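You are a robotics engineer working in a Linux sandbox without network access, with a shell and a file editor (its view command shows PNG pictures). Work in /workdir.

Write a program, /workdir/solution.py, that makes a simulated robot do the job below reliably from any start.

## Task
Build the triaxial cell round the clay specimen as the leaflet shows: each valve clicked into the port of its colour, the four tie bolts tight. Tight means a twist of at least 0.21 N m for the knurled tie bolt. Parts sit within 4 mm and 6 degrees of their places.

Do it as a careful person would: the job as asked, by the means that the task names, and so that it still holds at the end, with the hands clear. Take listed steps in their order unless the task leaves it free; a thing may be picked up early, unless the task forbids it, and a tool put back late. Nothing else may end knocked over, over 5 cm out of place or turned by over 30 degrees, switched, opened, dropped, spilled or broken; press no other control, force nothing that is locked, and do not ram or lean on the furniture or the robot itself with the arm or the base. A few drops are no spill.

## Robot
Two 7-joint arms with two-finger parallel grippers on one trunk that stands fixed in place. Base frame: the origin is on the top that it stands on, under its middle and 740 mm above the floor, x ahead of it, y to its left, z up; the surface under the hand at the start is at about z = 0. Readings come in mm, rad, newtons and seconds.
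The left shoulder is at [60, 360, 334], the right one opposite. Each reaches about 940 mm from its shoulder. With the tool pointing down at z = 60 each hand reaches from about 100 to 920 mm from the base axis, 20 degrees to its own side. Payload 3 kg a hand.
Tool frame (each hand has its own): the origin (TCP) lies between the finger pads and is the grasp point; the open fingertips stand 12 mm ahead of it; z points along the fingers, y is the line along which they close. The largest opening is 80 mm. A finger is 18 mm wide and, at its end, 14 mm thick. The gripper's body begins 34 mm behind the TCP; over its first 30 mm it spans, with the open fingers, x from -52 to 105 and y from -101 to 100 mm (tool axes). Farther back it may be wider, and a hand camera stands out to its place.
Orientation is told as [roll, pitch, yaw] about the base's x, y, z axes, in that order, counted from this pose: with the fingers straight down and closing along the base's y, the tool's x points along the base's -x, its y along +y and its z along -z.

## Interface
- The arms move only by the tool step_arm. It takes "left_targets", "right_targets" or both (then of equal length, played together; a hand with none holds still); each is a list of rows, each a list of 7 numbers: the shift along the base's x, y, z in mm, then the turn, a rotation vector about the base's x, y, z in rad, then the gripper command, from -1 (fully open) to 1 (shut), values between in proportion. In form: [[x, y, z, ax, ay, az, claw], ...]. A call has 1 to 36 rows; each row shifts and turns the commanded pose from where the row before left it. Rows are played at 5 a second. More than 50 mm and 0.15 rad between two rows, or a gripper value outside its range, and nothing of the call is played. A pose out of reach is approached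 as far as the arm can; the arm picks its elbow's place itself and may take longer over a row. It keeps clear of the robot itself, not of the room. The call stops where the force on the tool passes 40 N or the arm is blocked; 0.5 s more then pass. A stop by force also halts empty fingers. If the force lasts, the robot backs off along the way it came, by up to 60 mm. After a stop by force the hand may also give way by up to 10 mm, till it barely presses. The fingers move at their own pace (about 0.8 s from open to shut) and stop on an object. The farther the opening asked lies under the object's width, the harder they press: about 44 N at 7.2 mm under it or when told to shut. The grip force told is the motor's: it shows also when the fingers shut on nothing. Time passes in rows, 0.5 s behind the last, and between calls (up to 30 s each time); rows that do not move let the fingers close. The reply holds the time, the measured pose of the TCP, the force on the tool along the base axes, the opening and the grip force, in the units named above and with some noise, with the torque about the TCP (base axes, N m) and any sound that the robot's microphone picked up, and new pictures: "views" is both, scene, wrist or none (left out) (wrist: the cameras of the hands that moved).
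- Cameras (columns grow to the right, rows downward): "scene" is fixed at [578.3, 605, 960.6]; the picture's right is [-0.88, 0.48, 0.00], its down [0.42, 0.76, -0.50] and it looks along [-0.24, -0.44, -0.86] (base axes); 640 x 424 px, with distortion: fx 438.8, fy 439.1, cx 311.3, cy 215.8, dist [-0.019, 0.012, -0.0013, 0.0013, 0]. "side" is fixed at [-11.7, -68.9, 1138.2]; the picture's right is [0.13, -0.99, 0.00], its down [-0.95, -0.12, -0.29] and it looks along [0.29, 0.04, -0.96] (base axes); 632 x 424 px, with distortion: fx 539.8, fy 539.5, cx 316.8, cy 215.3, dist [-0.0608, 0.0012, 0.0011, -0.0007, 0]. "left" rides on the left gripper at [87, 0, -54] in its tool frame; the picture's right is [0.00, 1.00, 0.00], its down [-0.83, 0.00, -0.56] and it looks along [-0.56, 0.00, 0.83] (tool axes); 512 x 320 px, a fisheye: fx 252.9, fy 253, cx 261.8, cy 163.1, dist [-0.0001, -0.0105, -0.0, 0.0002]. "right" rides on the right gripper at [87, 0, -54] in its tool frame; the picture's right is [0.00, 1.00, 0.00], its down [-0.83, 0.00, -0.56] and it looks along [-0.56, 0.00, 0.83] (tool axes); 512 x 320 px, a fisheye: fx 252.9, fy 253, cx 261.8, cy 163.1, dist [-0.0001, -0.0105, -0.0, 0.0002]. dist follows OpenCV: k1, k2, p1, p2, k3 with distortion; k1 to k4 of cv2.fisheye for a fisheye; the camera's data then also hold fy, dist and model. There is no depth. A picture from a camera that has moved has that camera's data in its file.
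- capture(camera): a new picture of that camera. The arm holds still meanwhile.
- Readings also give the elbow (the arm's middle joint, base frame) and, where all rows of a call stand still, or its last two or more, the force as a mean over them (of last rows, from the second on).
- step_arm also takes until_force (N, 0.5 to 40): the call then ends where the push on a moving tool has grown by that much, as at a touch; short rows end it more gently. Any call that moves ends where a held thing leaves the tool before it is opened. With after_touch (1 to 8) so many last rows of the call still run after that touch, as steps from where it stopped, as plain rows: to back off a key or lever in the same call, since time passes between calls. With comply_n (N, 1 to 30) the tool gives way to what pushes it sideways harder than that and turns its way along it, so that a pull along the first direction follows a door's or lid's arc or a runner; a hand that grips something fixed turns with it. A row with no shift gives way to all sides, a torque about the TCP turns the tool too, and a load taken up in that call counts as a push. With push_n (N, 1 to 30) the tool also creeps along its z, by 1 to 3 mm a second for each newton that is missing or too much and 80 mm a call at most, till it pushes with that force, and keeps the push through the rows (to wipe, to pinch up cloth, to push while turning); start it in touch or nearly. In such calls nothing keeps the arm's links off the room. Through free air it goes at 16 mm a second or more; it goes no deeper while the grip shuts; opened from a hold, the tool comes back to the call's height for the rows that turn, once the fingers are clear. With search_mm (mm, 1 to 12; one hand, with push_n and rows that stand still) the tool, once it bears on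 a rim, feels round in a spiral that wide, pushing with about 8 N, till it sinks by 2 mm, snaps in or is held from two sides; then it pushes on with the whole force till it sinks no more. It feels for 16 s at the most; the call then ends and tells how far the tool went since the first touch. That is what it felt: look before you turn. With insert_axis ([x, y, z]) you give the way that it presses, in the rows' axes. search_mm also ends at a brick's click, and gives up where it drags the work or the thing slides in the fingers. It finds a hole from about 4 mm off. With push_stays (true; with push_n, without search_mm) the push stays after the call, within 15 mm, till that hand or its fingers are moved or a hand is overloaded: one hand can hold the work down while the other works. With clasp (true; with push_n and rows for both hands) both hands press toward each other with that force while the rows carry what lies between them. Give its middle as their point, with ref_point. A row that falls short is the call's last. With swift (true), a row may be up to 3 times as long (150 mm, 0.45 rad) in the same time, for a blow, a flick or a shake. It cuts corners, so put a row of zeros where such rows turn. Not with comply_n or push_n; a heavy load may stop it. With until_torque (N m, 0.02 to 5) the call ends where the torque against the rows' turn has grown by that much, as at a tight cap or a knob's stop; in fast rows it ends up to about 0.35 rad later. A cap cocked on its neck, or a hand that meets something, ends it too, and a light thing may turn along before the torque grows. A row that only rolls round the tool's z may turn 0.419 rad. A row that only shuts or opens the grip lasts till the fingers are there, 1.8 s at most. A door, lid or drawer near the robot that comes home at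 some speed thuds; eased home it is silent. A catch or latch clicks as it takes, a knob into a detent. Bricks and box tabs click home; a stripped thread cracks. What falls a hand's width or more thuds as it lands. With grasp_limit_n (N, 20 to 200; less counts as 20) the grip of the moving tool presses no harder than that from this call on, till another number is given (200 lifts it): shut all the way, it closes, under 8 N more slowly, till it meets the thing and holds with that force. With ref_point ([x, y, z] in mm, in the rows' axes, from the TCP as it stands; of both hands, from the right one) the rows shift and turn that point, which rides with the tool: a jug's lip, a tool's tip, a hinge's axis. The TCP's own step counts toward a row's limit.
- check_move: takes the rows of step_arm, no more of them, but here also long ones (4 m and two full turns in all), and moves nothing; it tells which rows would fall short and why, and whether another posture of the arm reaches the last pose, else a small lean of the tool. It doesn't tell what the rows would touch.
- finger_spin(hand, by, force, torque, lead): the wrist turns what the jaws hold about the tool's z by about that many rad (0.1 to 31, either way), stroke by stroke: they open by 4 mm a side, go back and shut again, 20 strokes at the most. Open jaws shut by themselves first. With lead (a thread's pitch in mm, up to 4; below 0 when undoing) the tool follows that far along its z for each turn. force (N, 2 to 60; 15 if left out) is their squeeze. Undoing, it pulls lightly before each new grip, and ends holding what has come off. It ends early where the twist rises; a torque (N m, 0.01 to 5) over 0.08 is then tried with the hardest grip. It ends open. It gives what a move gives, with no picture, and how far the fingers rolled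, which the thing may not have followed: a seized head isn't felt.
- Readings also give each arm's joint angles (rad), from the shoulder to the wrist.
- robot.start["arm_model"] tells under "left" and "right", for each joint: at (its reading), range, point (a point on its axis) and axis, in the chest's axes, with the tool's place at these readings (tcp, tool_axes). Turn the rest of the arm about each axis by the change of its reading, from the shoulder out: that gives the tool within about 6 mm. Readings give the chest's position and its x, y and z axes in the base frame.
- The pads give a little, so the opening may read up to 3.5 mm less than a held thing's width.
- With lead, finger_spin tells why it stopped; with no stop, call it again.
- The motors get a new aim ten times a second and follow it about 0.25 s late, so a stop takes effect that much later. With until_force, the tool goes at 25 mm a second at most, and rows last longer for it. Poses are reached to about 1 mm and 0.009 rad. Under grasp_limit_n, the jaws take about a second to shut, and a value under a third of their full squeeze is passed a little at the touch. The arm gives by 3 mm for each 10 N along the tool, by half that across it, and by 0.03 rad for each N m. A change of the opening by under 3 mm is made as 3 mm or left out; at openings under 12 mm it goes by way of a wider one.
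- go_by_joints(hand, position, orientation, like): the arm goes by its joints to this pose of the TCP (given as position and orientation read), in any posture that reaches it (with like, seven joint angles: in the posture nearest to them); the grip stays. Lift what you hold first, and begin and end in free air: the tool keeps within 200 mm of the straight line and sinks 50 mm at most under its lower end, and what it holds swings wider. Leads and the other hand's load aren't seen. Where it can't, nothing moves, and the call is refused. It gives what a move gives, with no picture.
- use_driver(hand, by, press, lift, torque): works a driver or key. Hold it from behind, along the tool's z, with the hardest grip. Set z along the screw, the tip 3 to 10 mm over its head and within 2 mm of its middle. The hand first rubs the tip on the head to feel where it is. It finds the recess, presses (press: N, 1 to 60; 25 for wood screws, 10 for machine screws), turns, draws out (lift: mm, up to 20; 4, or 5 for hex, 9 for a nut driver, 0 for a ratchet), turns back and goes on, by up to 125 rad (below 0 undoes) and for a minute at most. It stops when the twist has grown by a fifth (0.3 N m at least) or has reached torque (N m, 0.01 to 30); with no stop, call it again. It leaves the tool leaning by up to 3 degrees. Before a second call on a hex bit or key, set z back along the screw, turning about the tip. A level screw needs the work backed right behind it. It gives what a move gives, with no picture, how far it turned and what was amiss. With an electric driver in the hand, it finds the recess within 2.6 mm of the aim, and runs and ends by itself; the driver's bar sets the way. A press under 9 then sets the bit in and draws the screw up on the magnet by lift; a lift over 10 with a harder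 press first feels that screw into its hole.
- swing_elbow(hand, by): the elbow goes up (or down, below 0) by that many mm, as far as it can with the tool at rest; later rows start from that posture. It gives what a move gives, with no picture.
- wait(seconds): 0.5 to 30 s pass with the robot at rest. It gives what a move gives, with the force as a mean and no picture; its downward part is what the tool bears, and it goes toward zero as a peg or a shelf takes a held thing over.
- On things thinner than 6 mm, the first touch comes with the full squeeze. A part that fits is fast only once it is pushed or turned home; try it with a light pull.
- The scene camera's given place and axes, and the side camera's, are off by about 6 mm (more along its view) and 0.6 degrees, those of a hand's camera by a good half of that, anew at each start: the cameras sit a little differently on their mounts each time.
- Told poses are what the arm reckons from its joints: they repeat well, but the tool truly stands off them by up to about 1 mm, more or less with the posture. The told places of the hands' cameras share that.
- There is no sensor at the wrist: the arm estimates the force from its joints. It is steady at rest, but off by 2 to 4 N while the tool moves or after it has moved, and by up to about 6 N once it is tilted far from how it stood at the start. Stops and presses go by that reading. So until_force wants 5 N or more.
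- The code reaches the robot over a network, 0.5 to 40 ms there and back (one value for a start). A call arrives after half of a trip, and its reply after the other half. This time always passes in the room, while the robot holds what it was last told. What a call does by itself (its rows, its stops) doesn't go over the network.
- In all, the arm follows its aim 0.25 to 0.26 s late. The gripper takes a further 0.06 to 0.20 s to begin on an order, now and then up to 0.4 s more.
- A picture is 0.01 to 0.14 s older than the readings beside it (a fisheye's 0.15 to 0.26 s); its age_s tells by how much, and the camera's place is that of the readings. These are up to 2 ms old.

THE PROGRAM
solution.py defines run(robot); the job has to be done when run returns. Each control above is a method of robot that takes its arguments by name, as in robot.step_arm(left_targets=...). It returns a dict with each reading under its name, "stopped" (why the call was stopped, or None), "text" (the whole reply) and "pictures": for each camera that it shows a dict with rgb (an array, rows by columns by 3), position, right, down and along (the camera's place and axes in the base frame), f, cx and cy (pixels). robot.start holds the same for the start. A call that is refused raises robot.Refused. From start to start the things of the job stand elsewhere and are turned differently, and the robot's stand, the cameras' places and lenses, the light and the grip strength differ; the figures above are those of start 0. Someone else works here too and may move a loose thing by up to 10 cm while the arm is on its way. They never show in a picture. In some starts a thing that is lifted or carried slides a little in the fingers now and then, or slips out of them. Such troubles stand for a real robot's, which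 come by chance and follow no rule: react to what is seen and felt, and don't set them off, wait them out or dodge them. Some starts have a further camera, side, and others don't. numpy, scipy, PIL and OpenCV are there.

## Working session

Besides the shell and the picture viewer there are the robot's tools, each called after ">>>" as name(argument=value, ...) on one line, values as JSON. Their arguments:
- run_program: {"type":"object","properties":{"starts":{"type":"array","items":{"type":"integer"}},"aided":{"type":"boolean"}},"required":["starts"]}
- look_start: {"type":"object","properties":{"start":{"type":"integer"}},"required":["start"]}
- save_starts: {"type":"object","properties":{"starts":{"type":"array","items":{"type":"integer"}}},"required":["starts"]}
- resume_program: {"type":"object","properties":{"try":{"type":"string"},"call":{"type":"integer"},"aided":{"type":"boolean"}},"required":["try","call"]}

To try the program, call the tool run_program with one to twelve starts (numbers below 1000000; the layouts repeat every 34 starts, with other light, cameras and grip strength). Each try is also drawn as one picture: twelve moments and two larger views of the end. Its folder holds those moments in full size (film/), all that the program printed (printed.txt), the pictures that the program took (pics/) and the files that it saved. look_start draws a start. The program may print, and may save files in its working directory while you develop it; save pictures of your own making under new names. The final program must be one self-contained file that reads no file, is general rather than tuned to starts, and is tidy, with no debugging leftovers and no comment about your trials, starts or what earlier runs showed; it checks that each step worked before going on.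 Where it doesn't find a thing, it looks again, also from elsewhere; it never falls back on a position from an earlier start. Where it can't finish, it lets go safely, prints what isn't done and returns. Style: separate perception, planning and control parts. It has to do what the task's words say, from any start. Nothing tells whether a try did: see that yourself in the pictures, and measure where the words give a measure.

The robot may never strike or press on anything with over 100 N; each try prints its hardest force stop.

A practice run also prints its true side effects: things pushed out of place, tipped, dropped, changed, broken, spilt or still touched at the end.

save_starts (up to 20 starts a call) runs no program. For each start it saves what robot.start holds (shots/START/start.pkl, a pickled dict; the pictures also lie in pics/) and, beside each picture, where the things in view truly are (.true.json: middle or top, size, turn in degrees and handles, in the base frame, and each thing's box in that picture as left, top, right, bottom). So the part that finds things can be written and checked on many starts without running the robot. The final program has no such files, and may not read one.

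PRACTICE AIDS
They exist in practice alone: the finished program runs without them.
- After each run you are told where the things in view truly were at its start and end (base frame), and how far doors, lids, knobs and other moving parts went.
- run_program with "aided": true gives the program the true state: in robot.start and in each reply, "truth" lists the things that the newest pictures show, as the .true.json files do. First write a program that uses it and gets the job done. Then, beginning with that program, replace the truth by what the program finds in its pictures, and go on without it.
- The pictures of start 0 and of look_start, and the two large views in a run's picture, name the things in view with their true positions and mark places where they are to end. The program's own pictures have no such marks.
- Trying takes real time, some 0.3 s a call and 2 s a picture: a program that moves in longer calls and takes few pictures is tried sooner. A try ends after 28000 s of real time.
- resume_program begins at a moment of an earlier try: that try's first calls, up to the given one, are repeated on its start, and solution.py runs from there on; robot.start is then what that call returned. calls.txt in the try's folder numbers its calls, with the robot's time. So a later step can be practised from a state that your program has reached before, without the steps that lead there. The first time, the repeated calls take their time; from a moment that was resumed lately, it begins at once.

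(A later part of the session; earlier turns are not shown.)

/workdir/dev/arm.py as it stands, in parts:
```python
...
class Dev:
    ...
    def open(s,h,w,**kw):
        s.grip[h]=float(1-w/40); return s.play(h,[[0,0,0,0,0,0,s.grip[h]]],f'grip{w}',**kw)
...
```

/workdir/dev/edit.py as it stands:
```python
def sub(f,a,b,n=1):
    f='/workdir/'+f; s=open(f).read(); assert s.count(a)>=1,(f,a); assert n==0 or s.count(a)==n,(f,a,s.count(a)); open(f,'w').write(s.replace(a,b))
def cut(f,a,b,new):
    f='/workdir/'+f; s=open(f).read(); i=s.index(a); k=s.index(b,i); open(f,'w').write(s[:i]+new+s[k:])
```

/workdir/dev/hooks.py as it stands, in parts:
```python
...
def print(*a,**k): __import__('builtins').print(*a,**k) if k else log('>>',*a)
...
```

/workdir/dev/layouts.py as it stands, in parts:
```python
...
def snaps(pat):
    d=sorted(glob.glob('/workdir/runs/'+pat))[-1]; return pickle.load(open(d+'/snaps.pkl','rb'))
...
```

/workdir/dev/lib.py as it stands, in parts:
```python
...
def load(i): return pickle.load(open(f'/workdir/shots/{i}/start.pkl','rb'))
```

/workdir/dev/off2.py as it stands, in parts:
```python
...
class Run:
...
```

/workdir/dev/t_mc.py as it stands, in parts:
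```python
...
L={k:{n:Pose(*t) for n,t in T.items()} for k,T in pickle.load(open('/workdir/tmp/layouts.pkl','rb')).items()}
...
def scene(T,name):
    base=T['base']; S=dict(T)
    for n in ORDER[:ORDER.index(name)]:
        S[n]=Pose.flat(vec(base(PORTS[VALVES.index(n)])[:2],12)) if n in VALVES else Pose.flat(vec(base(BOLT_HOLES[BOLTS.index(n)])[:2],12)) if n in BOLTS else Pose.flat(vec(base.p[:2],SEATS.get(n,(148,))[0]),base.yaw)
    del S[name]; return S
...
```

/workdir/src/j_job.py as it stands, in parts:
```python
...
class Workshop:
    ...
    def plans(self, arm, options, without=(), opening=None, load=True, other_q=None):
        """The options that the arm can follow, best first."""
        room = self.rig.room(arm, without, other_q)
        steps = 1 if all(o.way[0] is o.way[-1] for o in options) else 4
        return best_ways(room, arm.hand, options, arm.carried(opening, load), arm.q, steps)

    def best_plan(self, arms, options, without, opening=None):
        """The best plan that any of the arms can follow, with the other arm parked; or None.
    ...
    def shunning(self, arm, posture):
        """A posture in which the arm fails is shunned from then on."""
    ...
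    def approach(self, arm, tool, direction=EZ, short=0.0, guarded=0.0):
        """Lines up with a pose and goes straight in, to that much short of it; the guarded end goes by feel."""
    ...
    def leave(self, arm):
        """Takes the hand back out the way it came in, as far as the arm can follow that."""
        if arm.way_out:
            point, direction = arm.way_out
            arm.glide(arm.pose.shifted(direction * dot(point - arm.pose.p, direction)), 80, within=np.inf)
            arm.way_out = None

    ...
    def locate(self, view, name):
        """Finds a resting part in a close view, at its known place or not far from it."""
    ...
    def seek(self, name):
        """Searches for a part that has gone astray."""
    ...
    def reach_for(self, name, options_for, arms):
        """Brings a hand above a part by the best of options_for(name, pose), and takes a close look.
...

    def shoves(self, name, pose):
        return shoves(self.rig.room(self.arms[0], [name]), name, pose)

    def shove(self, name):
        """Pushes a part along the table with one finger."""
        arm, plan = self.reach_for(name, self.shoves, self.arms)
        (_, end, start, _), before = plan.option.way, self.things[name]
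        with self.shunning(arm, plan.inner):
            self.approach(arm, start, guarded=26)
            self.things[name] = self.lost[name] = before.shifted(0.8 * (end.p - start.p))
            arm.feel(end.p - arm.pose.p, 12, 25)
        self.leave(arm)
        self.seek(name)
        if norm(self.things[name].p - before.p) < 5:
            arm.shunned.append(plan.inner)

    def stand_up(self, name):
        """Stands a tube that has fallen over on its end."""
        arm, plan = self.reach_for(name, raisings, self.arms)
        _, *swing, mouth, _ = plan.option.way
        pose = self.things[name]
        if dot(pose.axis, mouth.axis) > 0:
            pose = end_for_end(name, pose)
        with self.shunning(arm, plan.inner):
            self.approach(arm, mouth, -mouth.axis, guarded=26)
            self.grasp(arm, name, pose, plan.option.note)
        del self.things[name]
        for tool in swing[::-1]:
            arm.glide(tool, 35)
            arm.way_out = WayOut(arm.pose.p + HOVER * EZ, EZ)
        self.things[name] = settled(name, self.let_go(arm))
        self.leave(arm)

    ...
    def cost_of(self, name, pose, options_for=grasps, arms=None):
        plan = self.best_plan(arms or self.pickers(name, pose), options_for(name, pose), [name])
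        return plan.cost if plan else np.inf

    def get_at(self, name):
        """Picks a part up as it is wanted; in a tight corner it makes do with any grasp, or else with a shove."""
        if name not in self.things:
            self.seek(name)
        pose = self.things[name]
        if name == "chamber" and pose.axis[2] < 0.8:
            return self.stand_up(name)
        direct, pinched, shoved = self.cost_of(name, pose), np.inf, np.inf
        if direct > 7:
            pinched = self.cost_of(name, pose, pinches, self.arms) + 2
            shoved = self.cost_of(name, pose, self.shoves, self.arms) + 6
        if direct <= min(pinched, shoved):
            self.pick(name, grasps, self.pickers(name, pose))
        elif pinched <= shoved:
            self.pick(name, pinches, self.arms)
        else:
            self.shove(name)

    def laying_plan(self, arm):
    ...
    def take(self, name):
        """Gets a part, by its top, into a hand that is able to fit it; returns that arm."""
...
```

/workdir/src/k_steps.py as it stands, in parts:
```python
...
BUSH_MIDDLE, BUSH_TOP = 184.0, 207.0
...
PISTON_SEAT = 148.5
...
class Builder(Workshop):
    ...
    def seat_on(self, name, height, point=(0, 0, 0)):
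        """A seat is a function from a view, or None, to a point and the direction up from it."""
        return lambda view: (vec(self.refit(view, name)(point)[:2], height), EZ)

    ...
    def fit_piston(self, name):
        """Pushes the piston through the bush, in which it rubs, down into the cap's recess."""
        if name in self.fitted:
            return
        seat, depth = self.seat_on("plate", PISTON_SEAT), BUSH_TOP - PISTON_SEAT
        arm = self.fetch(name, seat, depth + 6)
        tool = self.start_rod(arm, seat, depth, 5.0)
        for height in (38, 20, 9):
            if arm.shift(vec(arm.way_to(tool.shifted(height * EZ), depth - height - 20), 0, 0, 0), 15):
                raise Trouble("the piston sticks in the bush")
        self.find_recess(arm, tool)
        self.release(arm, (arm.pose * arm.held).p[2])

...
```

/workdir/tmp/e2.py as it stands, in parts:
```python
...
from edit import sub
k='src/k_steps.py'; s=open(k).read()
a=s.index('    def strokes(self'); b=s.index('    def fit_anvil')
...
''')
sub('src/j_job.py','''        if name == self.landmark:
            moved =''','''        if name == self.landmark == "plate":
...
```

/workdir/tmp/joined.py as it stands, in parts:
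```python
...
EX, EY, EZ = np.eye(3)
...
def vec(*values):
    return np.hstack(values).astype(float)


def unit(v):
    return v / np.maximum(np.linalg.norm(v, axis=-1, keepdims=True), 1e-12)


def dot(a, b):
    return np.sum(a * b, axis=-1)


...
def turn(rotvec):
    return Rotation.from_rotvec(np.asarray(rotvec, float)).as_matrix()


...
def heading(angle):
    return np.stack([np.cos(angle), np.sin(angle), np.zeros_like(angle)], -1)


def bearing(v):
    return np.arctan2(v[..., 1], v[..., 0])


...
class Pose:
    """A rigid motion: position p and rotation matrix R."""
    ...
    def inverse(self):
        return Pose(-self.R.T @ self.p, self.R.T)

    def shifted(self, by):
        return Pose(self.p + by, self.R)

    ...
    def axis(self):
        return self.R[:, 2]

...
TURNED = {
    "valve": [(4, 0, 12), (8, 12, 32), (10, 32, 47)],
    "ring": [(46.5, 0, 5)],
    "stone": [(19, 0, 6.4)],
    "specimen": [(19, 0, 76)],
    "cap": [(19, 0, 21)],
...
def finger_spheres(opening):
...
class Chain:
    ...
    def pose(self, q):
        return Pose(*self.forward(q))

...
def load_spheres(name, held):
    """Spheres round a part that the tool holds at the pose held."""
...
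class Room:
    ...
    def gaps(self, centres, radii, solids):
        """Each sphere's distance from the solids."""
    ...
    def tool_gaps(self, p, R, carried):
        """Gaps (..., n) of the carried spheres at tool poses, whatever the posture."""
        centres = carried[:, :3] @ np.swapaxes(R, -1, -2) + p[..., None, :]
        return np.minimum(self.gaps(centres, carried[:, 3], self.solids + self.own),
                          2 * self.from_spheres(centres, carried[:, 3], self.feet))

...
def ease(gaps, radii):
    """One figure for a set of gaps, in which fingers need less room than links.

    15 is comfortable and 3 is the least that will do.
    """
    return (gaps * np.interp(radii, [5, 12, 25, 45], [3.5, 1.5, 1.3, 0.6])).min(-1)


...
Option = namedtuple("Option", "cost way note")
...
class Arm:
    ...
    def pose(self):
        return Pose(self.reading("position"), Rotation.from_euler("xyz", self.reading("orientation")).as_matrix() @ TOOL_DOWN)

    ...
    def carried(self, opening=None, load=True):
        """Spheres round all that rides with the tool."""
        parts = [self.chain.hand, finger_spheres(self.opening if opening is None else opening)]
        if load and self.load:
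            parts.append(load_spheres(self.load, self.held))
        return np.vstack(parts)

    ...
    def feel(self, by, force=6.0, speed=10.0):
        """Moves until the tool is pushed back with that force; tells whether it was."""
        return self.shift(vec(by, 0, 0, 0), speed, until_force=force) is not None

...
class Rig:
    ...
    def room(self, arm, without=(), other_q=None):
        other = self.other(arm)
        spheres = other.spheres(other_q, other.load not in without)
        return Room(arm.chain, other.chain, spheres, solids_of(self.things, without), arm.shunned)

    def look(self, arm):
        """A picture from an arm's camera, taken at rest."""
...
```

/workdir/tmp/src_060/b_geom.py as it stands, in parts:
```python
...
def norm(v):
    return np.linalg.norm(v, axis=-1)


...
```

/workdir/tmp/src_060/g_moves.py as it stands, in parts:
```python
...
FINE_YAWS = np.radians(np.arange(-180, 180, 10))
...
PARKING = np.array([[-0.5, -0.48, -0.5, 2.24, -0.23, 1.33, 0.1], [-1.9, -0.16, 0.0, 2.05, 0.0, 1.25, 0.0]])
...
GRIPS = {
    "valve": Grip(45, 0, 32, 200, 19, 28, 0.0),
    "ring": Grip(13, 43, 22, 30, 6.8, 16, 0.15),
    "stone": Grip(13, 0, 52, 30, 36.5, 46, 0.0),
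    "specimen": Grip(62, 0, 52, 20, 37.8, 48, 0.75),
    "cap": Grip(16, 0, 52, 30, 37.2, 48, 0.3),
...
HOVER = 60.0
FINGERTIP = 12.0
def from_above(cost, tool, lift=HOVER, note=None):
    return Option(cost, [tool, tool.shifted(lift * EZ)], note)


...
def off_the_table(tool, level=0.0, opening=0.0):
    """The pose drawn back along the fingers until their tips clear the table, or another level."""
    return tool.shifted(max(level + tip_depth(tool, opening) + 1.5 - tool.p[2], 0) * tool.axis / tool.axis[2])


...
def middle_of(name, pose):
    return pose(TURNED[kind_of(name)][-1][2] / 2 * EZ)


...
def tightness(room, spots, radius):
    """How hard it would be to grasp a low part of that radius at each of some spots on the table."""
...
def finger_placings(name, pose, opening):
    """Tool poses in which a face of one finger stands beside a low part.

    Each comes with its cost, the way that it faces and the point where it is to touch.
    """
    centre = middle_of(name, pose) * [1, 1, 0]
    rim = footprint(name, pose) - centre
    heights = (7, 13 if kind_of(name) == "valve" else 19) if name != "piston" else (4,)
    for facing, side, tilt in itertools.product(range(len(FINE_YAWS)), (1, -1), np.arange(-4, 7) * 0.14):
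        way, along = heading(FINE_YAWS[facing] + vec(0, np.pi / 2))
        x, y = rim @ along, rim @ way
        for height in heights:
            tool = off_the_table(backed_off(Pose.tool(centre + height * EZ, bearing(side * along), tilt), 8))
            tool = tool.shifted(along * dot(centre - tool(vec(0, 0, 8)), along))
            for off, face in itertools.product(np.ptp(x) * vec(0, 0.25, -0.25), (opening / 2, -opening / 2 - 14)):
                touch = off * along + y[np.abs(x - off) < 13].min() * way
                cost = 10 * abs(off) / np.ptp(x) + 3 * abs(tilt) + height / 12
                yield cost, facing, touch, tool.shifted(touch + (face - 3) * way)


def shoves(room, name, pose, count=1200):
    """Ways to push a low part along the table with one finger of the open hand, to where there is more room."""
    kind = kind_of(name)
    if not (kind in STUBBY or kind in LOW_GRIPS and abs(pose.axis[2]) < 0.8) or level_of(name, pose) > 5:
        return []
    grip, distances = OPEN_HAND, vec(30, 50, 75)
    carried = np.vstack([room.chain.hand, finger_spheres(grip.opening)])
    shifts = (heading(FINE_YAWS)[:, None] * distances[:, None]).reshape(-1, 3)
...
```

```bash
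cd /workdir; sed -n 260,282p src/g_moves.py; cat dev/t_mc.py | head -40; cd dev; python3 - <<'EOF'
from t_mc import *
T=L[10]
for n,p in T.items():
    if norm(p.p[:2]-T['anvil'].p[:2])<330: print(n,p.p.round(),round(np.degrees(p.yaw)))
print(j.arms[1].chain.shoulder, j.arms[1].chain.hand.round())
print(finger_spheres(0).round(1))
EOF
grep -n "def tool" -A8 ../src/b_geom.py; ls /workdir/shots | head -50 | tr '\n' ' '
```

```text
    placings = list(finger_placings(name, pose, grip.opening))
    p, R = map(np.array, zip(*((tool.p, tool.R) for *_, tool in placings)))
    crowded = crowding(ease(room.tool_gaps(p, R, carried), carried[:, 3]))
    options = []
    for k in np.argsort(crowded + [cost for cost, *_ in placings])[:min(count, np.isfinite(crowded).sum())]:
        cost, facing, touch, start = placings[k]
        skews = angle_between(shifts, heading(FINE_YAWS[facing]))
        tried = np.flatnonzero((skews < 0.4) & (np.abs(asides @ touch) < 0.33 * breadths))
        costs = cost + outcome[tried] + 3 * skews[tried]
        costs[ease(room.tool_gaps(start.p + shifts[tried], start.R, carried), carried[:, 3]) < 3] = np.inf
        if np.isfinite(costs).any():
            end = start.shifted(shifts[tried[costs.argmin()]])
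            options.append(Option(costs.min(), [end.shifted(HOVER * EZ), end, start, start.shifted(HOVER * EZ)], grip))
    return options


def raisings(name, pose):
    """Ways to pinch the wall of a lying tube at its mouth, and to stand it up with its far edge on the table."""
    (radius, _, length), middle = TURNED[name][0], middle_of(name, pose)
    grip = GRIPS[name]._replace(height=length - 4, use="shift")
    options = []
    for end, side, tilt, swivel in itertools.product((1, -1), (1, -1), (1.2, 1.1), (0, 0.4, -0.4, 0.8, -0.8)):
        outward = heading(bearing(end * pose.axis))
from offplan import *
import sys,time
L={k:{n:Pose(*t) for n,t in T.items()} for k,T in pickle.load(open('/workdir/tmp/layouts.pkl','rb')).items()}
r=Run('057_start2'); j=shop(r,r.view(90).things)
ORDER=VALVES+list(SEATS)+BOLTS+['piston','anvil']
def scene(T,name):
    base=T['base']; S=dict(T)
    for n in ORDER[:ORDER.index(name)]:
        S[n]=Pose.flat(vec(base(PORTS[VALVES.index(n)])[:2],12)) if n in VALVES else Pose.flat(vec(base(BOLT_HOLES[BOLTS.index(n)])[:2],12)) if n in BOLTS else Pose.flat(vec(base.p[:2],SEATS.get(n,(148,))[0]),base.yaw)
    del S[name]; return S
def sample(kind,rng):
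    while True:
        k=list(L)[rng.integers(len(L))]; T=L[k]; name=rng.choice([n for n in ORDER if kind_of(n)==kind]); S=scene(T,name); j.things.clear(); j.things.update(S)
        yaw=rng.uniform(0,6.28); home=middle_of(name,T[name])*[1,1,0]; look=look_of(name); rest=next(x for x in look.rests if abs(x.pose.axis[2])<0.5)
        out={'valve':0,'specimen':50,'bolt':rng.uniform(110,150),'piston':rng.uniform(70,130),'anvil':0,'cap':0}[kind]
        if kind in STUBBY: rest=look.rests[rng.choice([0,0,1,2])]
        c=home+out*heading(yaw)+rng.normal(0,35 if out==0 else 10)*heading(yaw)+rng.normal(0,35)*heading(yaw+1.57)
        room=j.rig.room(j.arms[0])
        for rs in [rest]+(list(look.leanings[:4]) if kind=='bolt' else []):
            p=Pose.flat(c,yaw)*rs.pose
            pts=np.vstack([np.c_[p(np.linspace(a,b,12)[:,None]*EZ),np.full(12,rr)][(2 if b-a<3*rr else 1):-(2 if b-a<3*rr else 1)] for rr,a,b in TURNED[kind]])
            if room.gaps(pts[:,:3],pts[:,3],room.solids+room.own).min()>0: j.things[name]=p; return k,name,p
if __name__=='__main__':
  for kind in sys.argv[2:]:
    rng=np.random.default_rng(5); res=[]; t=time.time()
    for i in range(int(sys.argv[1])):
        k,n,p=sample(kind,rng); j.able=j.arms
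        how='d'
        if not j.cost_of(n,p)<50:
            how='p' if j.cost_of(n,p,pinches,j.arms)<50 else 's' if j.cost_of(n,p,j.shoves,j.arms)<50 else '-'
            if hasattr(j,'drags') and how in 's-' and j.cost_of(n,p,j.drags,j.arms)<50: how={'s':'b','-':'g'}[how]
        res.append(how)
    print(kind,''.join(res),{h:res.count(h) for h in set(res)},round(time.time()-t),flush=True)
plate [ 356. -139.    0.] -180
bolt rack [ 336. -336.    0.] -2
valve stand [ 247. -147.    0.] -91
bolt 1 [ 435. -338.    6.] 0
bolt 2 [ 287. -330.    6.] 7
bolt 3 [ 385. -335.    6.] 8
bolt 4 [ 336. -333.    6.] -10
valve green [ 167. -210.    7.] -33
anvil [ 172. -363.    0.] 1
piston [ 236. -332.    6.] 0
[  59.94 -359.78  333.9 ] [[   0.  -82.  -58.   23.]
 [   0.  -62.  -58.   23.]
 [   0.  -41.  -58.   23.]
 [   0.  -20.  -58.   23.]
 [   0.    0.  -58.   23.]
 [   0.   20.  -58.   23.]
 [   0.   41.  -58.   23.]
 [   0.   62.  -58.   23.]
 [   0.   82.  -58.   23.]
 [   0.  -82.  -84.   23.]
 [   0.  -62.  -84.   23.]
 [   0.  -41.  -84.   23.]
 [   0.  -20.  -84.   23.]
 [   0.    0.  -84.   23.]
 [   0.   20.  -84.   23.]
 [   0.   41.  -84.   23.]
 [   0.   62.  -84.   23.]
 [   0.   82.  -84.   23.]
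 [ -12.  -94.  -42.    9.]
 [ -12.  -81.  -42.    9.]
 [ -12.  -69.  -42.    9.]
 [ -12.  -56.  -42.    9.]
 [ -12.  -44.  -42.    9.]
 [ -12.  -31.  -42.    9.]
 [ -12.  -19.  -42.    9.]
 [ -12.   -6.  -42.    9.]
 [ -12.    6.  -42.    9.]
 [ -12.   19.  -42.    9.]
 [ -12.   31.  -42.    9.]
 [ -12.   44.  -42.    9.]
 [ -12.   56.  -42.    9.]
 [ -12.   69.  -42.    9.]
 [ -12.   81.  -42.    9.]
 [ -12.   94.  -42.    9.]
 [  12.  -94.  -42.    9.]
 [  12.  -81.  -42.    9.]
 [  12.  -69.  -42.    9.]
 [  12.  -56.  -42.    9.]
 [  12.  -44.  -42.    9.]
 [  12.  -31.  -42.    9.]
 [  12.  -19.  -42.    9.]
 [  12.   -6.  -42.    9.]
 [  12.    6.  -42.    9.]
 [  12.   19.  -42.    9.]
 [  12.   31.  -42.    9.]
 [  12.   44.  -42.    9.]
 [  12.   56.  -42.    9.]
 [  12.   69.  -42.    9.]
 [  12.   81.  -42.    9.]
 [  12.   94.  -42.    9.]
 [   0.  -93.  -43.   10.]
 [   0.  -93.  -56.   10.]
 [   0.  -93.  -69.   10.]
 [   0.  -93.  -82.   10.]
 [   0.  -93.  -95.   10.]
 [   0.   93.  -43.   10.]
 [   0.   93.  -56.   10.]
 [   0.   93.  -69.   10.]
 [   0.   93.  -82.   10.]
 [   0.   93.  -95.   10.]
 [ -41.   -8.  -55.   14.]
 [ -41.    8.  -55.   14.]
 [ -41.   -8.  -72.   14.]
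 [ -41.    8.  -72.   14.]
 [  92.   -4.  -60.   18.]
 [  92.    4.  -60.   18.]
 [  82.    0.  -70.   15.]
 [  70.    0.  -77.   15.]
 [  58.    0.  -84.   15.]
 [  47.    0.  -91.   15.]
 [  35.    0.  -98.   15.]
 [   0.    0. -122.   47.]
 [   0.    0. -141.   47.]
 [   0.    0. -160.   47.]
 [   0.  -70. -126.   25.]
 [   0.  -46. -126.   25.]
 [   0.  -22. -126.   25.]
 [   0.    2. -126.   25.]
 [   0.   26. -126.   25.]
 [   0.   50. -126.   25.]
 [   0.   74. -126.   25.]
 [   0.  -98.  -85.   14.]
 [   0.  -98. -102.   14.]
 [   0.  -98. -118.   14.]]
[[ -5.    4.5   7.5   4.7]
 [ -5.    4.5   3.    4.7]
 [ -5.    4.5  -1.5   4.7]
 [ -5.    4.5  -6.    4.7]
 [ -5.    9.5   7.5   4.7]
 [ -5.    9.8   3.    4.7]
 [ -5.   10.2  -1.5   4.7]
 [ -5.   10.5  -6.    4.7]
 [  5.    4.5   7.5   4.7]
 [  5.    4.5   3.    4.7]
 [  5.    4.5  -1.5   4.7]
 [  5.    4.5  -6.    4.7]
 [  5.    9.5   7.5   4.7]
 [  5.    9.8   3.    4.7]
 [  5.   10.2  -1.5   4.7]
 [  5.   10.5  -6.    4.7]
 [  0.   11.  -12.   11.5]
 [  0.   13.  -18.   11.5]
 [  0.   15.  -24.   11.5]
 [  0.   17.  -30.   11.5]
 [ -5.   -4.5   7.5   4.7]
 [ -5.   -4.5   3.    4.7]
 [ -5.   -4.5  -1.5   4.7]
 [ -5.   -4.5  -6.    4.7]
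 [ -5.   -9.5   7.5   4.7]
 [ -5.   -9.8   3.    4.7]
 [ -5.  -10.2  -1.5   4.7]
 [ -5.  -10.5  -6.    4.7]
 [  5.   -4.5   7.5   4.7]
 [  5.   -4.5   3.    4.7]
 [  5.   -4.5  -1.5   4.7]
 [  5.   -4.5  -6.    4.7]
 [  5.   -9.5   7.5   4.7]
 [  5.   -9.8   3.    4.7]
 [  5.  -10.2  -1.5   4.7]
 [  5.  -10.5  -6.    4.7]
 [  0.  -11.  -12.   11.5]
 [  0.  -13.  -18.   11.5]
 [  0.  -15.  -24.   11.5]
 [  0.  -17.  -30.   11.5]]
71:    def tool(p, yaw=0.0, tilt=0.0):
72-        """Fingers down; yaw is where the hand's camera faces, and tilt lifts that camera."""
73-        return Pose(p, turn(EZ * yaw) @ turn(EY * tilt) @ TOOL_DOWN)
74-
75-    def __mul__(self, other):
76-        return Pose(self(other.p), self.R @ other.R)
77-
78-    def __call__(self, points):
79-        return np.asarray(points, float) @ self.R.T + self.p
0 1 10 11 12 13 14 15 16 17 18 19 2 20 21 22 23 24 25 26 27 28 29 3 30 31 32 33 4 5 6 7 8 9 
```

```bash
cd /workdir; cat > tmp/e.py <<'EOF'
import sys; sys.path.insert(0,'/workdir/dev')
from edit import *
sub('src/g_moves.py','''                yield cost, facing, touch, tool.shifted(touch + (face - 3) * way)
''','''                yield cost, facing, touch, tool.shifted(touch + (face - 3) * way)
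        # A hand that leans over pushes with the edge of its lower fingertip.
        touch = y[np.abs(x) < 9].min() * way
        for lean in (0.3, 0.55):
            R = Pose.tool(centre, bearing(side * along), tilt).R @ turn(EX * side * lean)
            tool = off_the_table(Pose(centre, R), 0, opening)
            edge = tool(vec(0, -side * opening / 2, FINGERTIP))
            if edge[2] < heights[-1]:
                yield 3 + 3 * abs(tilt) + 4 * lean, facing, touch, tool.shifted((centre - edge) * [1, 1, 0] + touch - 3 * way)
''')
EOF
python3 tmp/e.py; ./build.sh; cd dev; cat > t_10.py <<'EOF'
from t_mc import *
T=L[10]; n='anvil'; S=scene(T,n); j.things.clear(); j.things.update(S); pose=j.things[n]=T[n]
P=[x for x in finger_placings(n,pose,80)]
for c,f,touch,t in P[12:14]+P[11*14+12:11*14+14]: print(c,f,touch.round(1),t.p.round(),t.axis.round(2),t(vec(0,40,12)).round()-pose.p,t(vec(0,-40,12)).round()-pose.p)
t=time.time(); O=j.shoves(n,pose); print(len(O),time.time()-t)
p=j.best_plan(j.arms,O,[n]) if O else None
print(p and (p.cost,p.hand,p.option.cost,[w.p.round() for w in p.option.way],p.option.way[0].R.round(2)),time.time()-t)
arm=j.arms[1]; room=j.rig.room(arm,[n],PARKING[0]); car=arm.carried(80,False)
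p,R=map(np.array,zip(*((x[-1].p,x[-1].R) for x in P))); g=room.tool_gaps(p,R,car); e=ease(g,car[:,3])
for i in np.argsort(-e)[:12]:
    t=P[i][-1]; w=(g[i]*np.interp(car[:,3],[5,12,25,45],[3.5,1.5,1.3,0.6])).argmin()
    print(round(e[i],1),round(np.degrees(FINE_YAWS[P[i][1]])),t.p.round(),'axis',t.axis.round(2),'x',t.R[:,0].round(2),'worst',car[w].round(),t(car[w,:3]).round(),g[i,w].round(1),[len(j.plans(a,[from_above(0,t)],[n],80,False,PARKING[0])) for a in j.arms])
EOF
python3 t_10.py
```

```text
2909 solution.py
1.8433333333333337 0 [13.  0.  0.] [ 148. -360.   16.] [ 0.   -0.41 -0.91] [16.45 -1.14  5.  ] [-63.55  -1.14   5.  ]
1.8433333333333337 0 [13.  0.  0.] [ 242. -360.   16.] [ 0.   -0.41 -0.91] [110.45  -1.14   5.  ] [30.45 -1.14  5.  ]
4.923333333333333 0 [13.   6.5 -0. ] [ 148. -359.   27.] [-0.    0.28 -0.96] [-63.55   7.86  15.  ] [16.45  7.86 15.  ]
4.923333333333333 0 [13.   6.5 -0. ] [ 242. -359.   27.] [-0.    0.28 -0.96] [30.45  7.86 15.  ] [110.45   7.86  15.  ]
0 1.2790005207061768
None 1.2790296077728271
15.5 100 [ 192. -430.   27.] axis [-0.27 -0.05 -0.96] x [ 0.95  0.17 -0.28] worst [ 12. -69. -42.   9.] [ 203. -358.   64.] 6.6 [0, 1]
8.3 100 [ 187. -431.   26.] axis [-0.4  -0.07 -0.91] x [ 0.9   0.16 -0.41] worst [ 12. -69. -42.   9.] [ 203. -358.   60.] 3.5 [0, 1]
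7.5 110 [ 204. -426.   27.] axis [-0.26 -0.09 -0.96] x [ 0.9   0.33 -0.28] worst [ 92.  -4. -60.  18.] [ 301. -386.   59.] 5.3 [0, 1]
7.4 90 [ 175. -433.   26.] axis [-0.41  0.   -0.91] x [ 0.91 -0.   -0.41] worst [-41.  -8. -55.  14.] [ 160. -425.   93.] 5.0 [0, 1]
5.6 110 [ 199. -428.   26.] axis [-0.38 -0.14 -0.91] x [ 0.86  0.31 -0.41] worst [ 12. -56. -42.   9.] [ 206. -365.   60.] 2.4 [0, 1]
4.6 100 [ 181. -432.   16.] axis [-0.4  -0.07 -0.91] x [ 0.9   0.16 -0.41] worst [  0. -62. -58.  23.] [ 193. -368.   69.] 3.4 [0, 0]
2.8 100 [ 181. -432.   26.] axis [-0.52 -0.09 -0.85] x [ 0.83  0.15 -0.53] worst [ 12. -69. -42.   9.] [ 202. -359.   55.] 1.2 [0, 0]
2.8 90 [ 169. -433.   26.] axis [-0.53  0.   -0.85] x [ 0.85 -0.   -0.53] worst [ 12. -81. -42.   9.] [ 202. -351.   55.] 1.2 [0, 0]
2.4 100 [ 186. -431.   16.] axis [-0.27 -0.05 -0.96] x [ 0.95  0.17 -0.28] worst [-12. -94. -42.   9.] [ 170. -339.   59.] 1.0 [0, 0]
2.1 100 [ 193. -430.   26.] axis [-0.4  -0.07 -0.91] x [ 0.9   0.16 -0.41] worst [ 12. -69. -42.   9.] [ 209. -357.   60.] 0.9 [0, 0]
2.0 90 [ 181. -433.   26.] axis [-0.41  0.   -0.91] x [ 0.91 -0.   -0.41] worst [ 12. -81. -42.   9.] [ 209. -351.   60.] 0.8 [0, 0]
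2.0 110 [ 205. -425.   26.] axis [-0.38 -0.14 -0.91] x [ 0.86  0.31 -0.41] worst [ 12. -56. -42.   9.] [ 212. -363.   60.] 0.8 [0, 0]
```

```bash
cd /workdir/dev; cat > t_10.py <<'EOF'
from t_mc import *
T=L[10]; n='anvil'; S=scene(T,n); j.things.clear(); j.things.update(S); pose=j.things[n]=T[n]
P=[x for x in finger_placings(n,pose,80)]
Q=[x for x in P if abs(x[-1].R[2,1])>0.1]; print(len(P),len(Q))
for c,f,touch,t in Q[8:10]+Q[30:32]: print(c,f,touch.round(1),t.p.round(),t.axis.round(2),t(vec(0,40,12)).round()-pose.p,t(vec(0,-40,12)).round()-pose.p)
arm=j.arms[1]; room=j.rig.room(arm,[n],PARKING[0]); car=arm.carried(80,False)
for P in(Q,[x for x in P if -2.4<FINE_YAWS[x[1]]<-0.8]):
  p,R=map(np.array,zip(*((x[-1].p,x[-1].R) for x in P))); g=room.tool_gaps(p,R,car); e=ease(g,car[:,3])
  for i in np.argsort(-e)[:7]:
    t=P[i][-1]; w=(g[i]*np.interp(car[:,3],[5,12,25,45],[3.5,1.5,1.3,0.6])).argmin()
    print(round(e[i],1),round(np.degrees(FINE_YAWS[P[i][1]])),t.p.round(),'axis',t.axis.round(2),'x',t.R[:,0].round(2),'worst',car[w].round(),t(car[w,:3]).round(),g[i,w].round(1),[len(j.plans(a,[from_above(0,t)],[n],80,False,PARKING[0])) for a in j.arms])
  print()
for dy in(-40,-30,-20,20,30,40,50,60,75):
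    for dx in(0,10):
        q=j.things[n]=pose.shifted(vec(dx,dy,0)); print(dx,dy,round(j.cost_of(n,q),1),round(j.cost_of(n,q,pinches,j.arms),1),round(j.cost_of(n,q,j.shoves,j.arms),1))
EOF
python3 t_10.py
```

```text
9504 0Traceback (most recent call last):
  File "/workdir/dev/t_10.py", line 8, in <module>
    p,R=map(np.array,zip(*((x[-1].p,x[-1].R) for x in P))); g=room.tool_gaps(p,R,car); e=ease(g,car[:,3])
    ^^^
ValueError: not enough values to unpack (expected 2, got 0)
```

```bash
cd /workdir; sed -i 's/edge = tool(vec(0, -side \* opening/edge = tool(vec(0, side * opening/' src/g_moves.py; ./build.sh; cd dev; python3 t_10.py
```

```text
2909 solution.py
11088 1584
4.2 0 [13.  0. -0.] [ 153. -363.   29.] [-0.3  -0.   -0.96] [16.45 -0.14  6.  ] [-60.55  -0.14  29.  ]
5.2 0 [13.  0. -0.] [ 160. -363.   40.] [-0.52 -0.   -0.85] [16.45 -0.14  9.  ] [-52.55  -0.14  51.  ]
4.2 0 [13.  0. -0.] [ 153. -363.   29.] [-0.3  -0.   -0.96] [-60.55  -0.14  29.  ] [16.45 -0.14  6.  ]
5.2 0 [13.  0. -0.] [ 160. -363.   40.] [-0.52 -0.   -0.85] [-52.55  -0.14  51.  ] [16.45 -0.14  9.  ]
-4.5 90 [ 188. -351.   39.] axis [-0.45  0.52 -0.72] x [ 0.85 -0.   -0.53] worst [ 92.  -4. -60.  18.] [ 294. -379.   35.] -3.2 [0, 0]
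-10.3 80 [ 190. -354.   39.] axis [-0.36  0.59 -0.72] x [ 0.83 -0.15 -0.53] worst [  5. -44.   8.   5.] [ 210. -315.   50.] -2.9 [0, 0]
-12.3 80 [ 187. -347.   30.] axis [-0.45  0.38 -0.81] x [ 0.83 -0.15 -0.53] worst [  0. -51. -12.  12.] [ 209. -305.   52.] -7.5 [0, 0]
-17.2 70 [ 191. -357.   39.] axis [-0.25  0.65 -0.72] x [ 0.8  -0.29 -0.53] worst [-41.   8. -55.  14.] [ 168. -387.   97.] -11.7 [0, 0]
-23.8 100 [ 182. -349.   40.] axis [-0.43  0.45 -0.78] x [ 0.9   0.16 -0.41] worst [ 92.   4. -60.  18.] [ 290. -365.   48.] -16.9 [0, 0]
-25.5 130 [ 177. -343.   39.] axis [-0.68  0.11 -0.72] x [ 0.65  0.54 -0.53] worst [ 82.   0. -70.  15.] [ 278. -306.   46.] -17.5 [0, 0]
-26.9 90 [ 184. -351.   40.] axis [-0.35  0.52 -0.78] x [ 0.91 -0.   -0.41] worst [-41.   8. -55.  14.] [ 164. -387.   96.] -18.3 [0, 0]

-0.7 -130 [ 224. -316.   26.] axis [-0.31  0.26 -0.91] x [ 0.7  -0.59 -0.41] worst [ 92.  -4. -60.  18.] [ 310. -382.   44.] -0.5 [0, 0]
-1.4 -100 [ 191. -295.   27.] axis [-0.14  0.02 -0.99] x [ 0.98 -0.17 -0.14] worst [-41.   8. -55.  14.] [ 157. -297.   87.] -0.9 [0, 0]
-5.2 -120 [ 214. -307.   27.] axis [-0.24  0.14 -0.96] x [-0.83  0.48  0.28] worst [ 12. -94. -42.   9.] [ 167. -388.   70.] -2.2 [0, 0]
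-6.2 -120 [ 209. -304.   26.] axis [-0.35  0.2  -0.91] x [-0.79  0.46  0.41] worst [-41.  -8. -55.  14.] [ 257. -341.   60.] -4.2 [0, 0]
-6.2 -120 [ 215. -307.   26.] axis [-0.35  0.2  -0.91] x [-0.79  0.46  0.41] worst [-41.  -8. -55.  14.] [ 263. -344.   60.] -4.2 [0, 0]
-6.2 -130 [ 224. -316.   26.] axis [-0.31  0.26 -0.91] x [-0.7   0.59  0.41] worst [-41.  -8. -55.  14.] [ 265. -360.   60.] -4.2 [0, 0]
-7.5 -80 [ 164. -293.   26.] axis [-0.52 -0.09 -0.85] x [ 0.83  0.15 -0.53] worst [ 12.  69. -42.   9.] [ 208. -355.   55.] -3.2 [0, 0]

0 -40 inf inf 27.6
10 -40 inf 14.5 10.9
0 -30 inf inf 29.8
10 -30 inf inf 13.0
0 -20 inf inf 39.2
10 -20 inf inf 28.1
0 20 inf inf inf
10 20 inf inf 35.3
0 30 inf inf inf
10 30 inf inf 31.3
0 40 inf inf 32.6
10 40 inf inf 31.3
0 50 inf inf 26.8
10 50 inf inf 25.2
0 60 inf inf 18.5
10 60 inf inf 16.3
0 75 inf 14.5 9.1
10 75 inf inf 10.0
```

```bash
cd /workdir; cat > tmp/e.py <<'EOF'
import sys; sys.path.insert(0,'/workdir/dev')
from edit import *
cut('src/g_moves.py','        # A hand that leans over pushes','\n\ndef shoves','')
sub('src/g_moves.py','def raisings(','''def pokes(room, name, pose, rod, held):
    """Ways to push a short part along the table with the end of a held rod, which leans across the way of the push."""
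    middle, ways = middle_of(name, pose) * [1, 1, 0], heading(FINE_YAWS)
    behind, spheres = TURNED[name][0][0] + TURNED[rod][0][0] + 5, load_spheres(rod, held)
    ways = ways[room.gaps(middle + 12 * EZ + ways * vec(20, 45)[:, None, None], 14, room.solids + room.own).min(0) > 3]
    options = []
    for way, outcome in zip(ways, tightness(room, middle + 45 * ways, 12)):
        for side, tilt in itertools.product((1, -1), (-0.5, -0.3, 0.3, 0.5)):
            R = Pose.tool(middle, bearing(way) + side * np.pi / 2, tilt).R
            start = Pose(middle + 15 * EZ - behind * way - R @ held(6 * EZ), R)
            end = start.shifted(50 * way)
            if room.tool_gaps(np.linspace(start.p, end.p, 5), R, spheres).min() > 4:
                options.append(Option(outcome, [end.shifted(HOVER * EZ), end, start, start.shifted(HOVER * EZ)], GRIPS[rod]))
    return options


def raisings(''')
cut('src/j_job.py','    def shove(self','    def stand_up','''    def shove(self, name, options_for, arms):
        """Pushes a part along the table."""
        arm, plan = self.reach_for(name, options_for, arms)
        (_, end, start, _), before = plan.option.way, self.things[name]
        with self.shunning(arm, plan.inner):
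            self.approach(arm, start, guarded=26)
            self.things[name] = self.lost[name] = before.shifted(0.8 * (end.p - start.p))
            arm.feel(end.p - arm.pose.p, 12, 25)
        self.leave(arm)
        if arm.load:
            self.locate(self.rig.look(arm), name)
        else:
            self.seek(name)
        if norm(self.things[name].p - before.p) < 5:
            arm.shunned.append(plan.inner)

    def rake_out(self, name, rod):
        """If no finger gets at a part, pushes it out of its corner with the end of a rod."""
        def with_hold(held):
            return lambda name, pose: pokes(self.rig.room(self.arms[0], [name, rod]), name, pose, rod, held)

        for _ in range(3):
            pose = self.things.get(name)
            if pose is None or any(self.cost_of(name, pose, ways, self.arms) < 20 for ways in (grasps, pinches, self.shoves)):
                return
            usual = with_hold(Pose.tool(GRIPS[rod].height * EZ).inverse())
            self.able = [arm for arm in self.arms if self.cost_of(name, pose, usual, [arm]) < 40]
            if not self.able:
                return
            arm = self.take(rod)
            self.shove(name, with_hold(arm.held), [arm])

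''')
sub('src/j_job.py','            self.shove(name)\n','            self.shove(name, self.shoves, self.arms)\n')
sub('src/k_steps.py','''        seat, depth = self.seat_on("plate", PISTON_SEAT), BUSH_TOP - PISTON_SEAT
''','''        if self.attempt < 4:
            self.rake_out("anvil", name)
        seat, depth = self.seat_on("plate", PISTON_SEAT), BUSH_TOP - PISTON_SEAT
''')
EOF
python3 tmp/e.py; ./build.sh; sed -n '/def finger_placings/,/^def shoves/p' src/g_moves.py | tail -8; cd dev; cat > t_10.py <<'EOF'
from t_mc import *
T=L[10]; n='anvil'; S=scene(T,'piston'); j.things.clear(); j.things.update(S); pose=T[n]
held=Pose.tool(106*EZ).inverse()
t=time.time(); O=pokes(j.rig.room(j.arms[0],[n,'piston']),n,pose,'piston',held); print(len(O),time.time()-t)
for a in j.arms:
    p=j.best_plan([a],O,[n])
    print(p and (p.cost,p.hand,p.option.cost,[w.p.round() for w in p.option.way],p.option.way[0].R.round(2)),time.time()-t)
    if p:
        for share in(0.7,0.9):
            q=j.things[n]=pose.shifted(share*(p.option.way[1].p-p.option.way[2].p)); print(q.p,[round(j.cost_of(n,q,w,j.arms),1) for w in(grasps,pinches,j.shoves)]); j.things[n]=pose
for k,T in L.items():
    j.things.clear(); j.things.update(scene(T,'piston')); j.things['piston']=T['piston']; t=time.time()
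    c=j.cost_of(n,T[n],grasps,j.arms)
    if c>7: print(k,T[n].p.round(),[round(j.cost_of(n,T[n],w,j.arms),1) for w in(grasps,pinches,j.shoves)],round(time.time()-t))
EOF
python3 t_10.py
```

```text
2938 solution.py
            tool = tool.shifted(along * dot(centre - tool(vec(0, 0, 8)), along))
            for off, face in itertools.product(np.ptp(x) * vec(0, 0.25, -0.25), (opening / 2, -opening / 2 - 14)):
                touch = off * along + y[np.abs(x - off) < 13].min() * way
                cost = 10 * abs(off) / np.ptp(x) + 3 * abs(tilt) + height / 12
                yield cost, facing, touch, tool.shifted(touch + (face - 3) * way)


def shoves(room, name, pose, count=1200):
52 0.14291787147521973
(np.float64(19.87557689327806), 'left', np.float64(18.867279531322282), [array([ 226., -361.,  163.]), array([ 226., -361.,  103.]), array([ 201., -318.,  103.]), array([ 201., -318.,  163.])], array([[ 0.76,  0.5 , -0.42],
       [ 0.44, -0.87, -0.24],
       [-0.48,  0.  , -0.88]])) 0.4170112609863281
[ 189.05 -393.17    0.  ] [inf, np.float64(13.7), np.float64(11.2)]
[ 194.05 -401.83    0.  ] [inf, np.float64(6.8), np.float64(7.8)]
None 5.828608274459839
10 [ 172. -363.    0.] [inf, inf, inf] 2
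17 [100. -39.   0.] [inf, np.float64(6.6), np.float64(3.4)] 7
```

```bash
cd /workdir/dev; cat > t_fix.py <<'EOF'
from off2 import *
NM={'specimen':'clay specimen','chamber':'clear chamber','piston':'loading piston','stone 1':'porous stone','ring':'seal ring'}
for d in sorted(glob.glob('/workdir/runs/05[3-9]*')+glob.glob('/workdir/runs/060*')):
    try: S=pickle.load(open(d+'/shots.pkl','rb')); sn=pickle.load(open(d+'/snaps.pkl','rb'))
    except Exception: continue
    for n in('specimen','chamber','piston'):
        last=None
        for i,s in enumerate(S):
            if n in s['things']:
                p=P(s['things'][n])
                if p.axis[2]>0.8: last=p
                elif last is not None and s['tag']=='reach_for':
                    T=[t for t in s['truth'] or [] if t['name']==NM[n]]
                    if not T: continue
                    later=[t['tilt'] for x in S[i:] for t in x['truth'] or [] if t['name']==NM[n] and abs(t['tilt']-90)>70]
                    m=middle_of(n,p); print(d[-12:],n,'from',last.p.round(),'mid',m.round(),'away',unit((m-last.p)*[1,1,0]).round(2),'axis',p.axis.round(2),'truth yaw',T[0]['yaw'],T[0]['tilt'],'later',later[-1:],flush=True); last=None
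EOF
python3 t_fix.py; grep -n "specimen" ../runs/060_start41/log.txt | grep -v "held\|around" | cut -c1-220 | head; grep -n "chamber" ../runs/060_start73/log.txt | grep -v "held\|around" | cut -c1-220 | head -12
```

```text
/059_start28 specimen from [421. 120.   0.] mid [353. 161.  20.] away [-0.85  0.52  0.  ] axis [ 0.64 -0.77  0.02] truth yaw 39.0 90 later []
/059_start28 chamber from [455. 340.   0.] mid [399. 189.  46.] away [-0.35 -0.94  0.  ] axis [-0.75 -0.67  0.  ] truth yaw -48.0 90 later [180]
/059_start28 piston from [ 364. -324.    6.] mid [384. -63.   6.] away [0.08 1.   0.  ] axis [-0.06 -1.    0.  ] truth yaw -105.0 0 later [0]
/059_start31 piston from [ 309. -304.    6.] mid [ 371. -431.    6.] away [ 0.44 -0.9   0.  ] axis [0.64 0.77 0.  ] truth yaw 140.0 90 later []
/059_start32 chamber from [387. 591.   0.] mid [276. 641.  46.] away [-0.91  0.41  0.  ] axis [-0.7   0.71  0.  ] truth yaw 45.0 90 later [180]
/059_start32 piston from [ 363. -185.    6.] mid [ 409. -180.   56.] away [0.99 0.11 0.  ] axis [0.99 0.13 0.  ] truth yaw -83.0 90 later []
/059_start33 specimen from [365. 304.   0.] mid [439. 278.  19.] away [ 0.94 -0.33  0.  ] axis [-0.98  0.18  0.  ] truth yaw 79.0 90 later []
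/059_start33 chamber from [433. 521.   0.] mid [277. 634.  46.] away [-0.81  0.59  0.  ] axis [ 0.81 -0.59  0.  ] truth yaw 54.0 90 later [180]
/059_start33 piston from [ 177. -249.    6.] mid [ 175. -180.    6.] away [-0.03  1.    0.  ] axis [-0.94 -0.35  0.  ] truth yaw 102.0 90 later []
/060_start41 specimen from [181. 350.   0.] mid [215. 220.  19.] away [ 0.26 -0.97  0.  ] axis [0.97 0.26 0.  ] truth yaw 105.0 90 later [180]
/060_start73 chamber from [452. 336.   0.] mid [556. 142.  46.] away [ 0.47 -0.88  0.  ] axis [ 1.   -0.09  0.  ] truth yaw 85.0 90 later [180]
148:[ 833.4] == stack specimen
150:[ 850.1]    reach_for specimen pinches right cost 6.9 own 6.0 park -0.5 able ['left', 'right']
157:[ 877.8] == seek specimen
159:[ 901.8]    find specimen [178.71 210.15  19.  ] err [ 0.4 -0.1  0. ] tilt 90.0/90
161:[ 933.2]    find specimen [178.5  210.65  19.  ] err [0.2 0.3 0. ] tilt 90.0/90
162:[ 933.2]    measure confirmed specimen #74 q0.87 n426 moved [ 0. -0.  0.] err [0.3 0.3 0. ] tilt 90.0/90
163:[ 933.2]    measure confirmed specimen #74 q0.90 n431 moved [-0.  -0.1  0.8] err [0.2 0.3 0.5] tilt 90.5/90
164:[ 933.2]    measure confirmed specimen #74 q0.88 n426 moved [-0.2  0.5  0. ] err [0.3 0.3 0. ] tilt 90.0/90
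165:[ 933.2]    measure confirmed specimen #74 q0.90 n431 moved [-0.2  0.4  0.9] err [0.2 0.3 0.5] tilt 90.5/90
167:[ 951.3]    reach_for specimen grasps right cost 1.8 own 0.0 park -1.9 able ['left', 'right']
237:[1110.3] == stack chamber
239:[1116.5]    reach_for chamber grasps left cost 0.2 own 0.0 park -0.5 able ['left', 'right']
245:[1129.2] == seek chamber
247:[1159.7]    find chamber [486.74 147.77  46.  ] err [0.5 0.1 0. ] tilt 90.0/90
249:[1202.1]    find chamber [486.08 147.74  46.  ] err [-0.2 -0.2  0. ] tilt 90.0/90
250:[1202.1]    measure confirmed chamber #99 q0.56 n1346 moved [0. 0. 0.] err [-0.2 -0.2  0. ] tilt 90.0/90
251:[1202.1]    measure confirmed chamber #99 q0.58 n1358 moved [-0.2 -0.   1.2] err [-0.4 -0.3  0.7] tilt 90.4/90
252:[1202.1]    measure confirmed chamber #99 q0.56 n1346 moved [-0.7 -0.   0. ] err [-0.2 -0.2  0. ] tilt 90.0/90
253:[1202.1]    measure confirmed chamber #99 q0.58 n1358 moved [-0.9 -0.1  1.2] err [-0.4 -0.3  0.7] tilt 90.4/90
254:[1202.1] == stack chamber
256:[1215.6]    reach_for chamber raisings left cost 6.2 own 4.8 park -0.5 able ['left', 'right']
260:[1237.8]    reach_for chamber grasps left cost 0.2 own 0.0 park -0.5 able ['left', 'right']
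```

```bash
cd /workdir/dev; cat > t_fix.py <<'EOF'
from off2 import *
for d in sorted(glob.glob('/workdir/runs/0[45]*')+glob.glob('/workdir/runs/060*')):
    try: L=open(d+'/log.txt').read()
    except Exception: continue
    if 'chamber raisings' not in L: continue
    try: r=Run(d.split('/')[-1]); S=r.S
    except Exception: continue
    n='chamber'; last=None
    for i,s in enumerate(S):
        if n in s['things']:
            p=P(s['things'][n])
            if p.axis[2]>0.8: last=p
            elif last is not None and s['tag']=='reach_for':
                later=[t['tilt'] for x in S[i:] for t in x['truth'] or [] if t['name']=='clear chamber' and abs(t['tilt']-90)>70]
                m=middle_of(n,p); tool=r.tool(s); top=p.axis*np.sign(dot(tool.p-m,p.axis))
                print(d[-12:],'from',last.p.round(),'mid',m.round(),'taken end away by',round(dot(top,m-last.p)),'later',later[:1],flush=True); last=None
    print([l[:150] for l in L.split('\n') if 'left the' in l and 'step_arm' in l and abs(float(l[1:7])-float([k for k in L.split('\n') if 'seek chamber' in k][0][1:7]))<15][:2])
EOF
python3 t_fix.py; sed -n '/^def raisings/,/^def open_spots/p' ../src/g_moves.py | head -30
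```

```text
/059_start28 from [455. 340.   0.] mid [399. 189.  46.] taken end away by -142 later [174]
[]
/059_start32 from [387. 591.   0.] mid [276. 641.  46.] taken end away by -113 later [179]
[]
/059_start33 from [433. 521.   0.] mid [277. 634.  46.] taken end away by -193 later [180]
[]
/060_start73 from [452. 336.   0.] mid [556. 142.  46.] taken end away by -120 later [180]
[]
def raisings(name, pose):
    """Ways to pinch the wall of a lying tube at its mouth, and to stand it up with its far edge on the table."""
    (radius, _, length), middle = TURNED[name][0], middle_of(name, pose)
    grip = GRIPS[name]._replace(height=length - 4, use="shift")
    options = []
    for end, side, tilt, swivel in itertools.product((1, -1), (1, -1), (1.2, 1.1), (0, 0.4, -0.4, 0.8, -0.8)):
        outward = heading(bearing(end * pose.axis))
        hinge, swing = np.cross(outward, EZ), []
        lying = Pose.tool((grip.height - length / 2) * outward + side * grip.offset * hinge, bearing(outward), tilt)
        for angle in np.linspace(np.pi / 2, 0, 7):
            rise = (length / 2 + 1.5) * np.sin(angle) + radius * (np.cos(angle) - 1)
            swing.append(Pose(middle + rise * EZ, turn(swivel * angle * EZ) @ turn(angle * hinge)) * lying)
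        way = [swing[0].shifted(HOVER * EZ), *swing, backed_off(swing[-1])]
        options.append(Option(5 * (1.2 - tilt) + 6 * abs(swivel), way, grip))
    return options


def open_spots(room, near, count=10):
```

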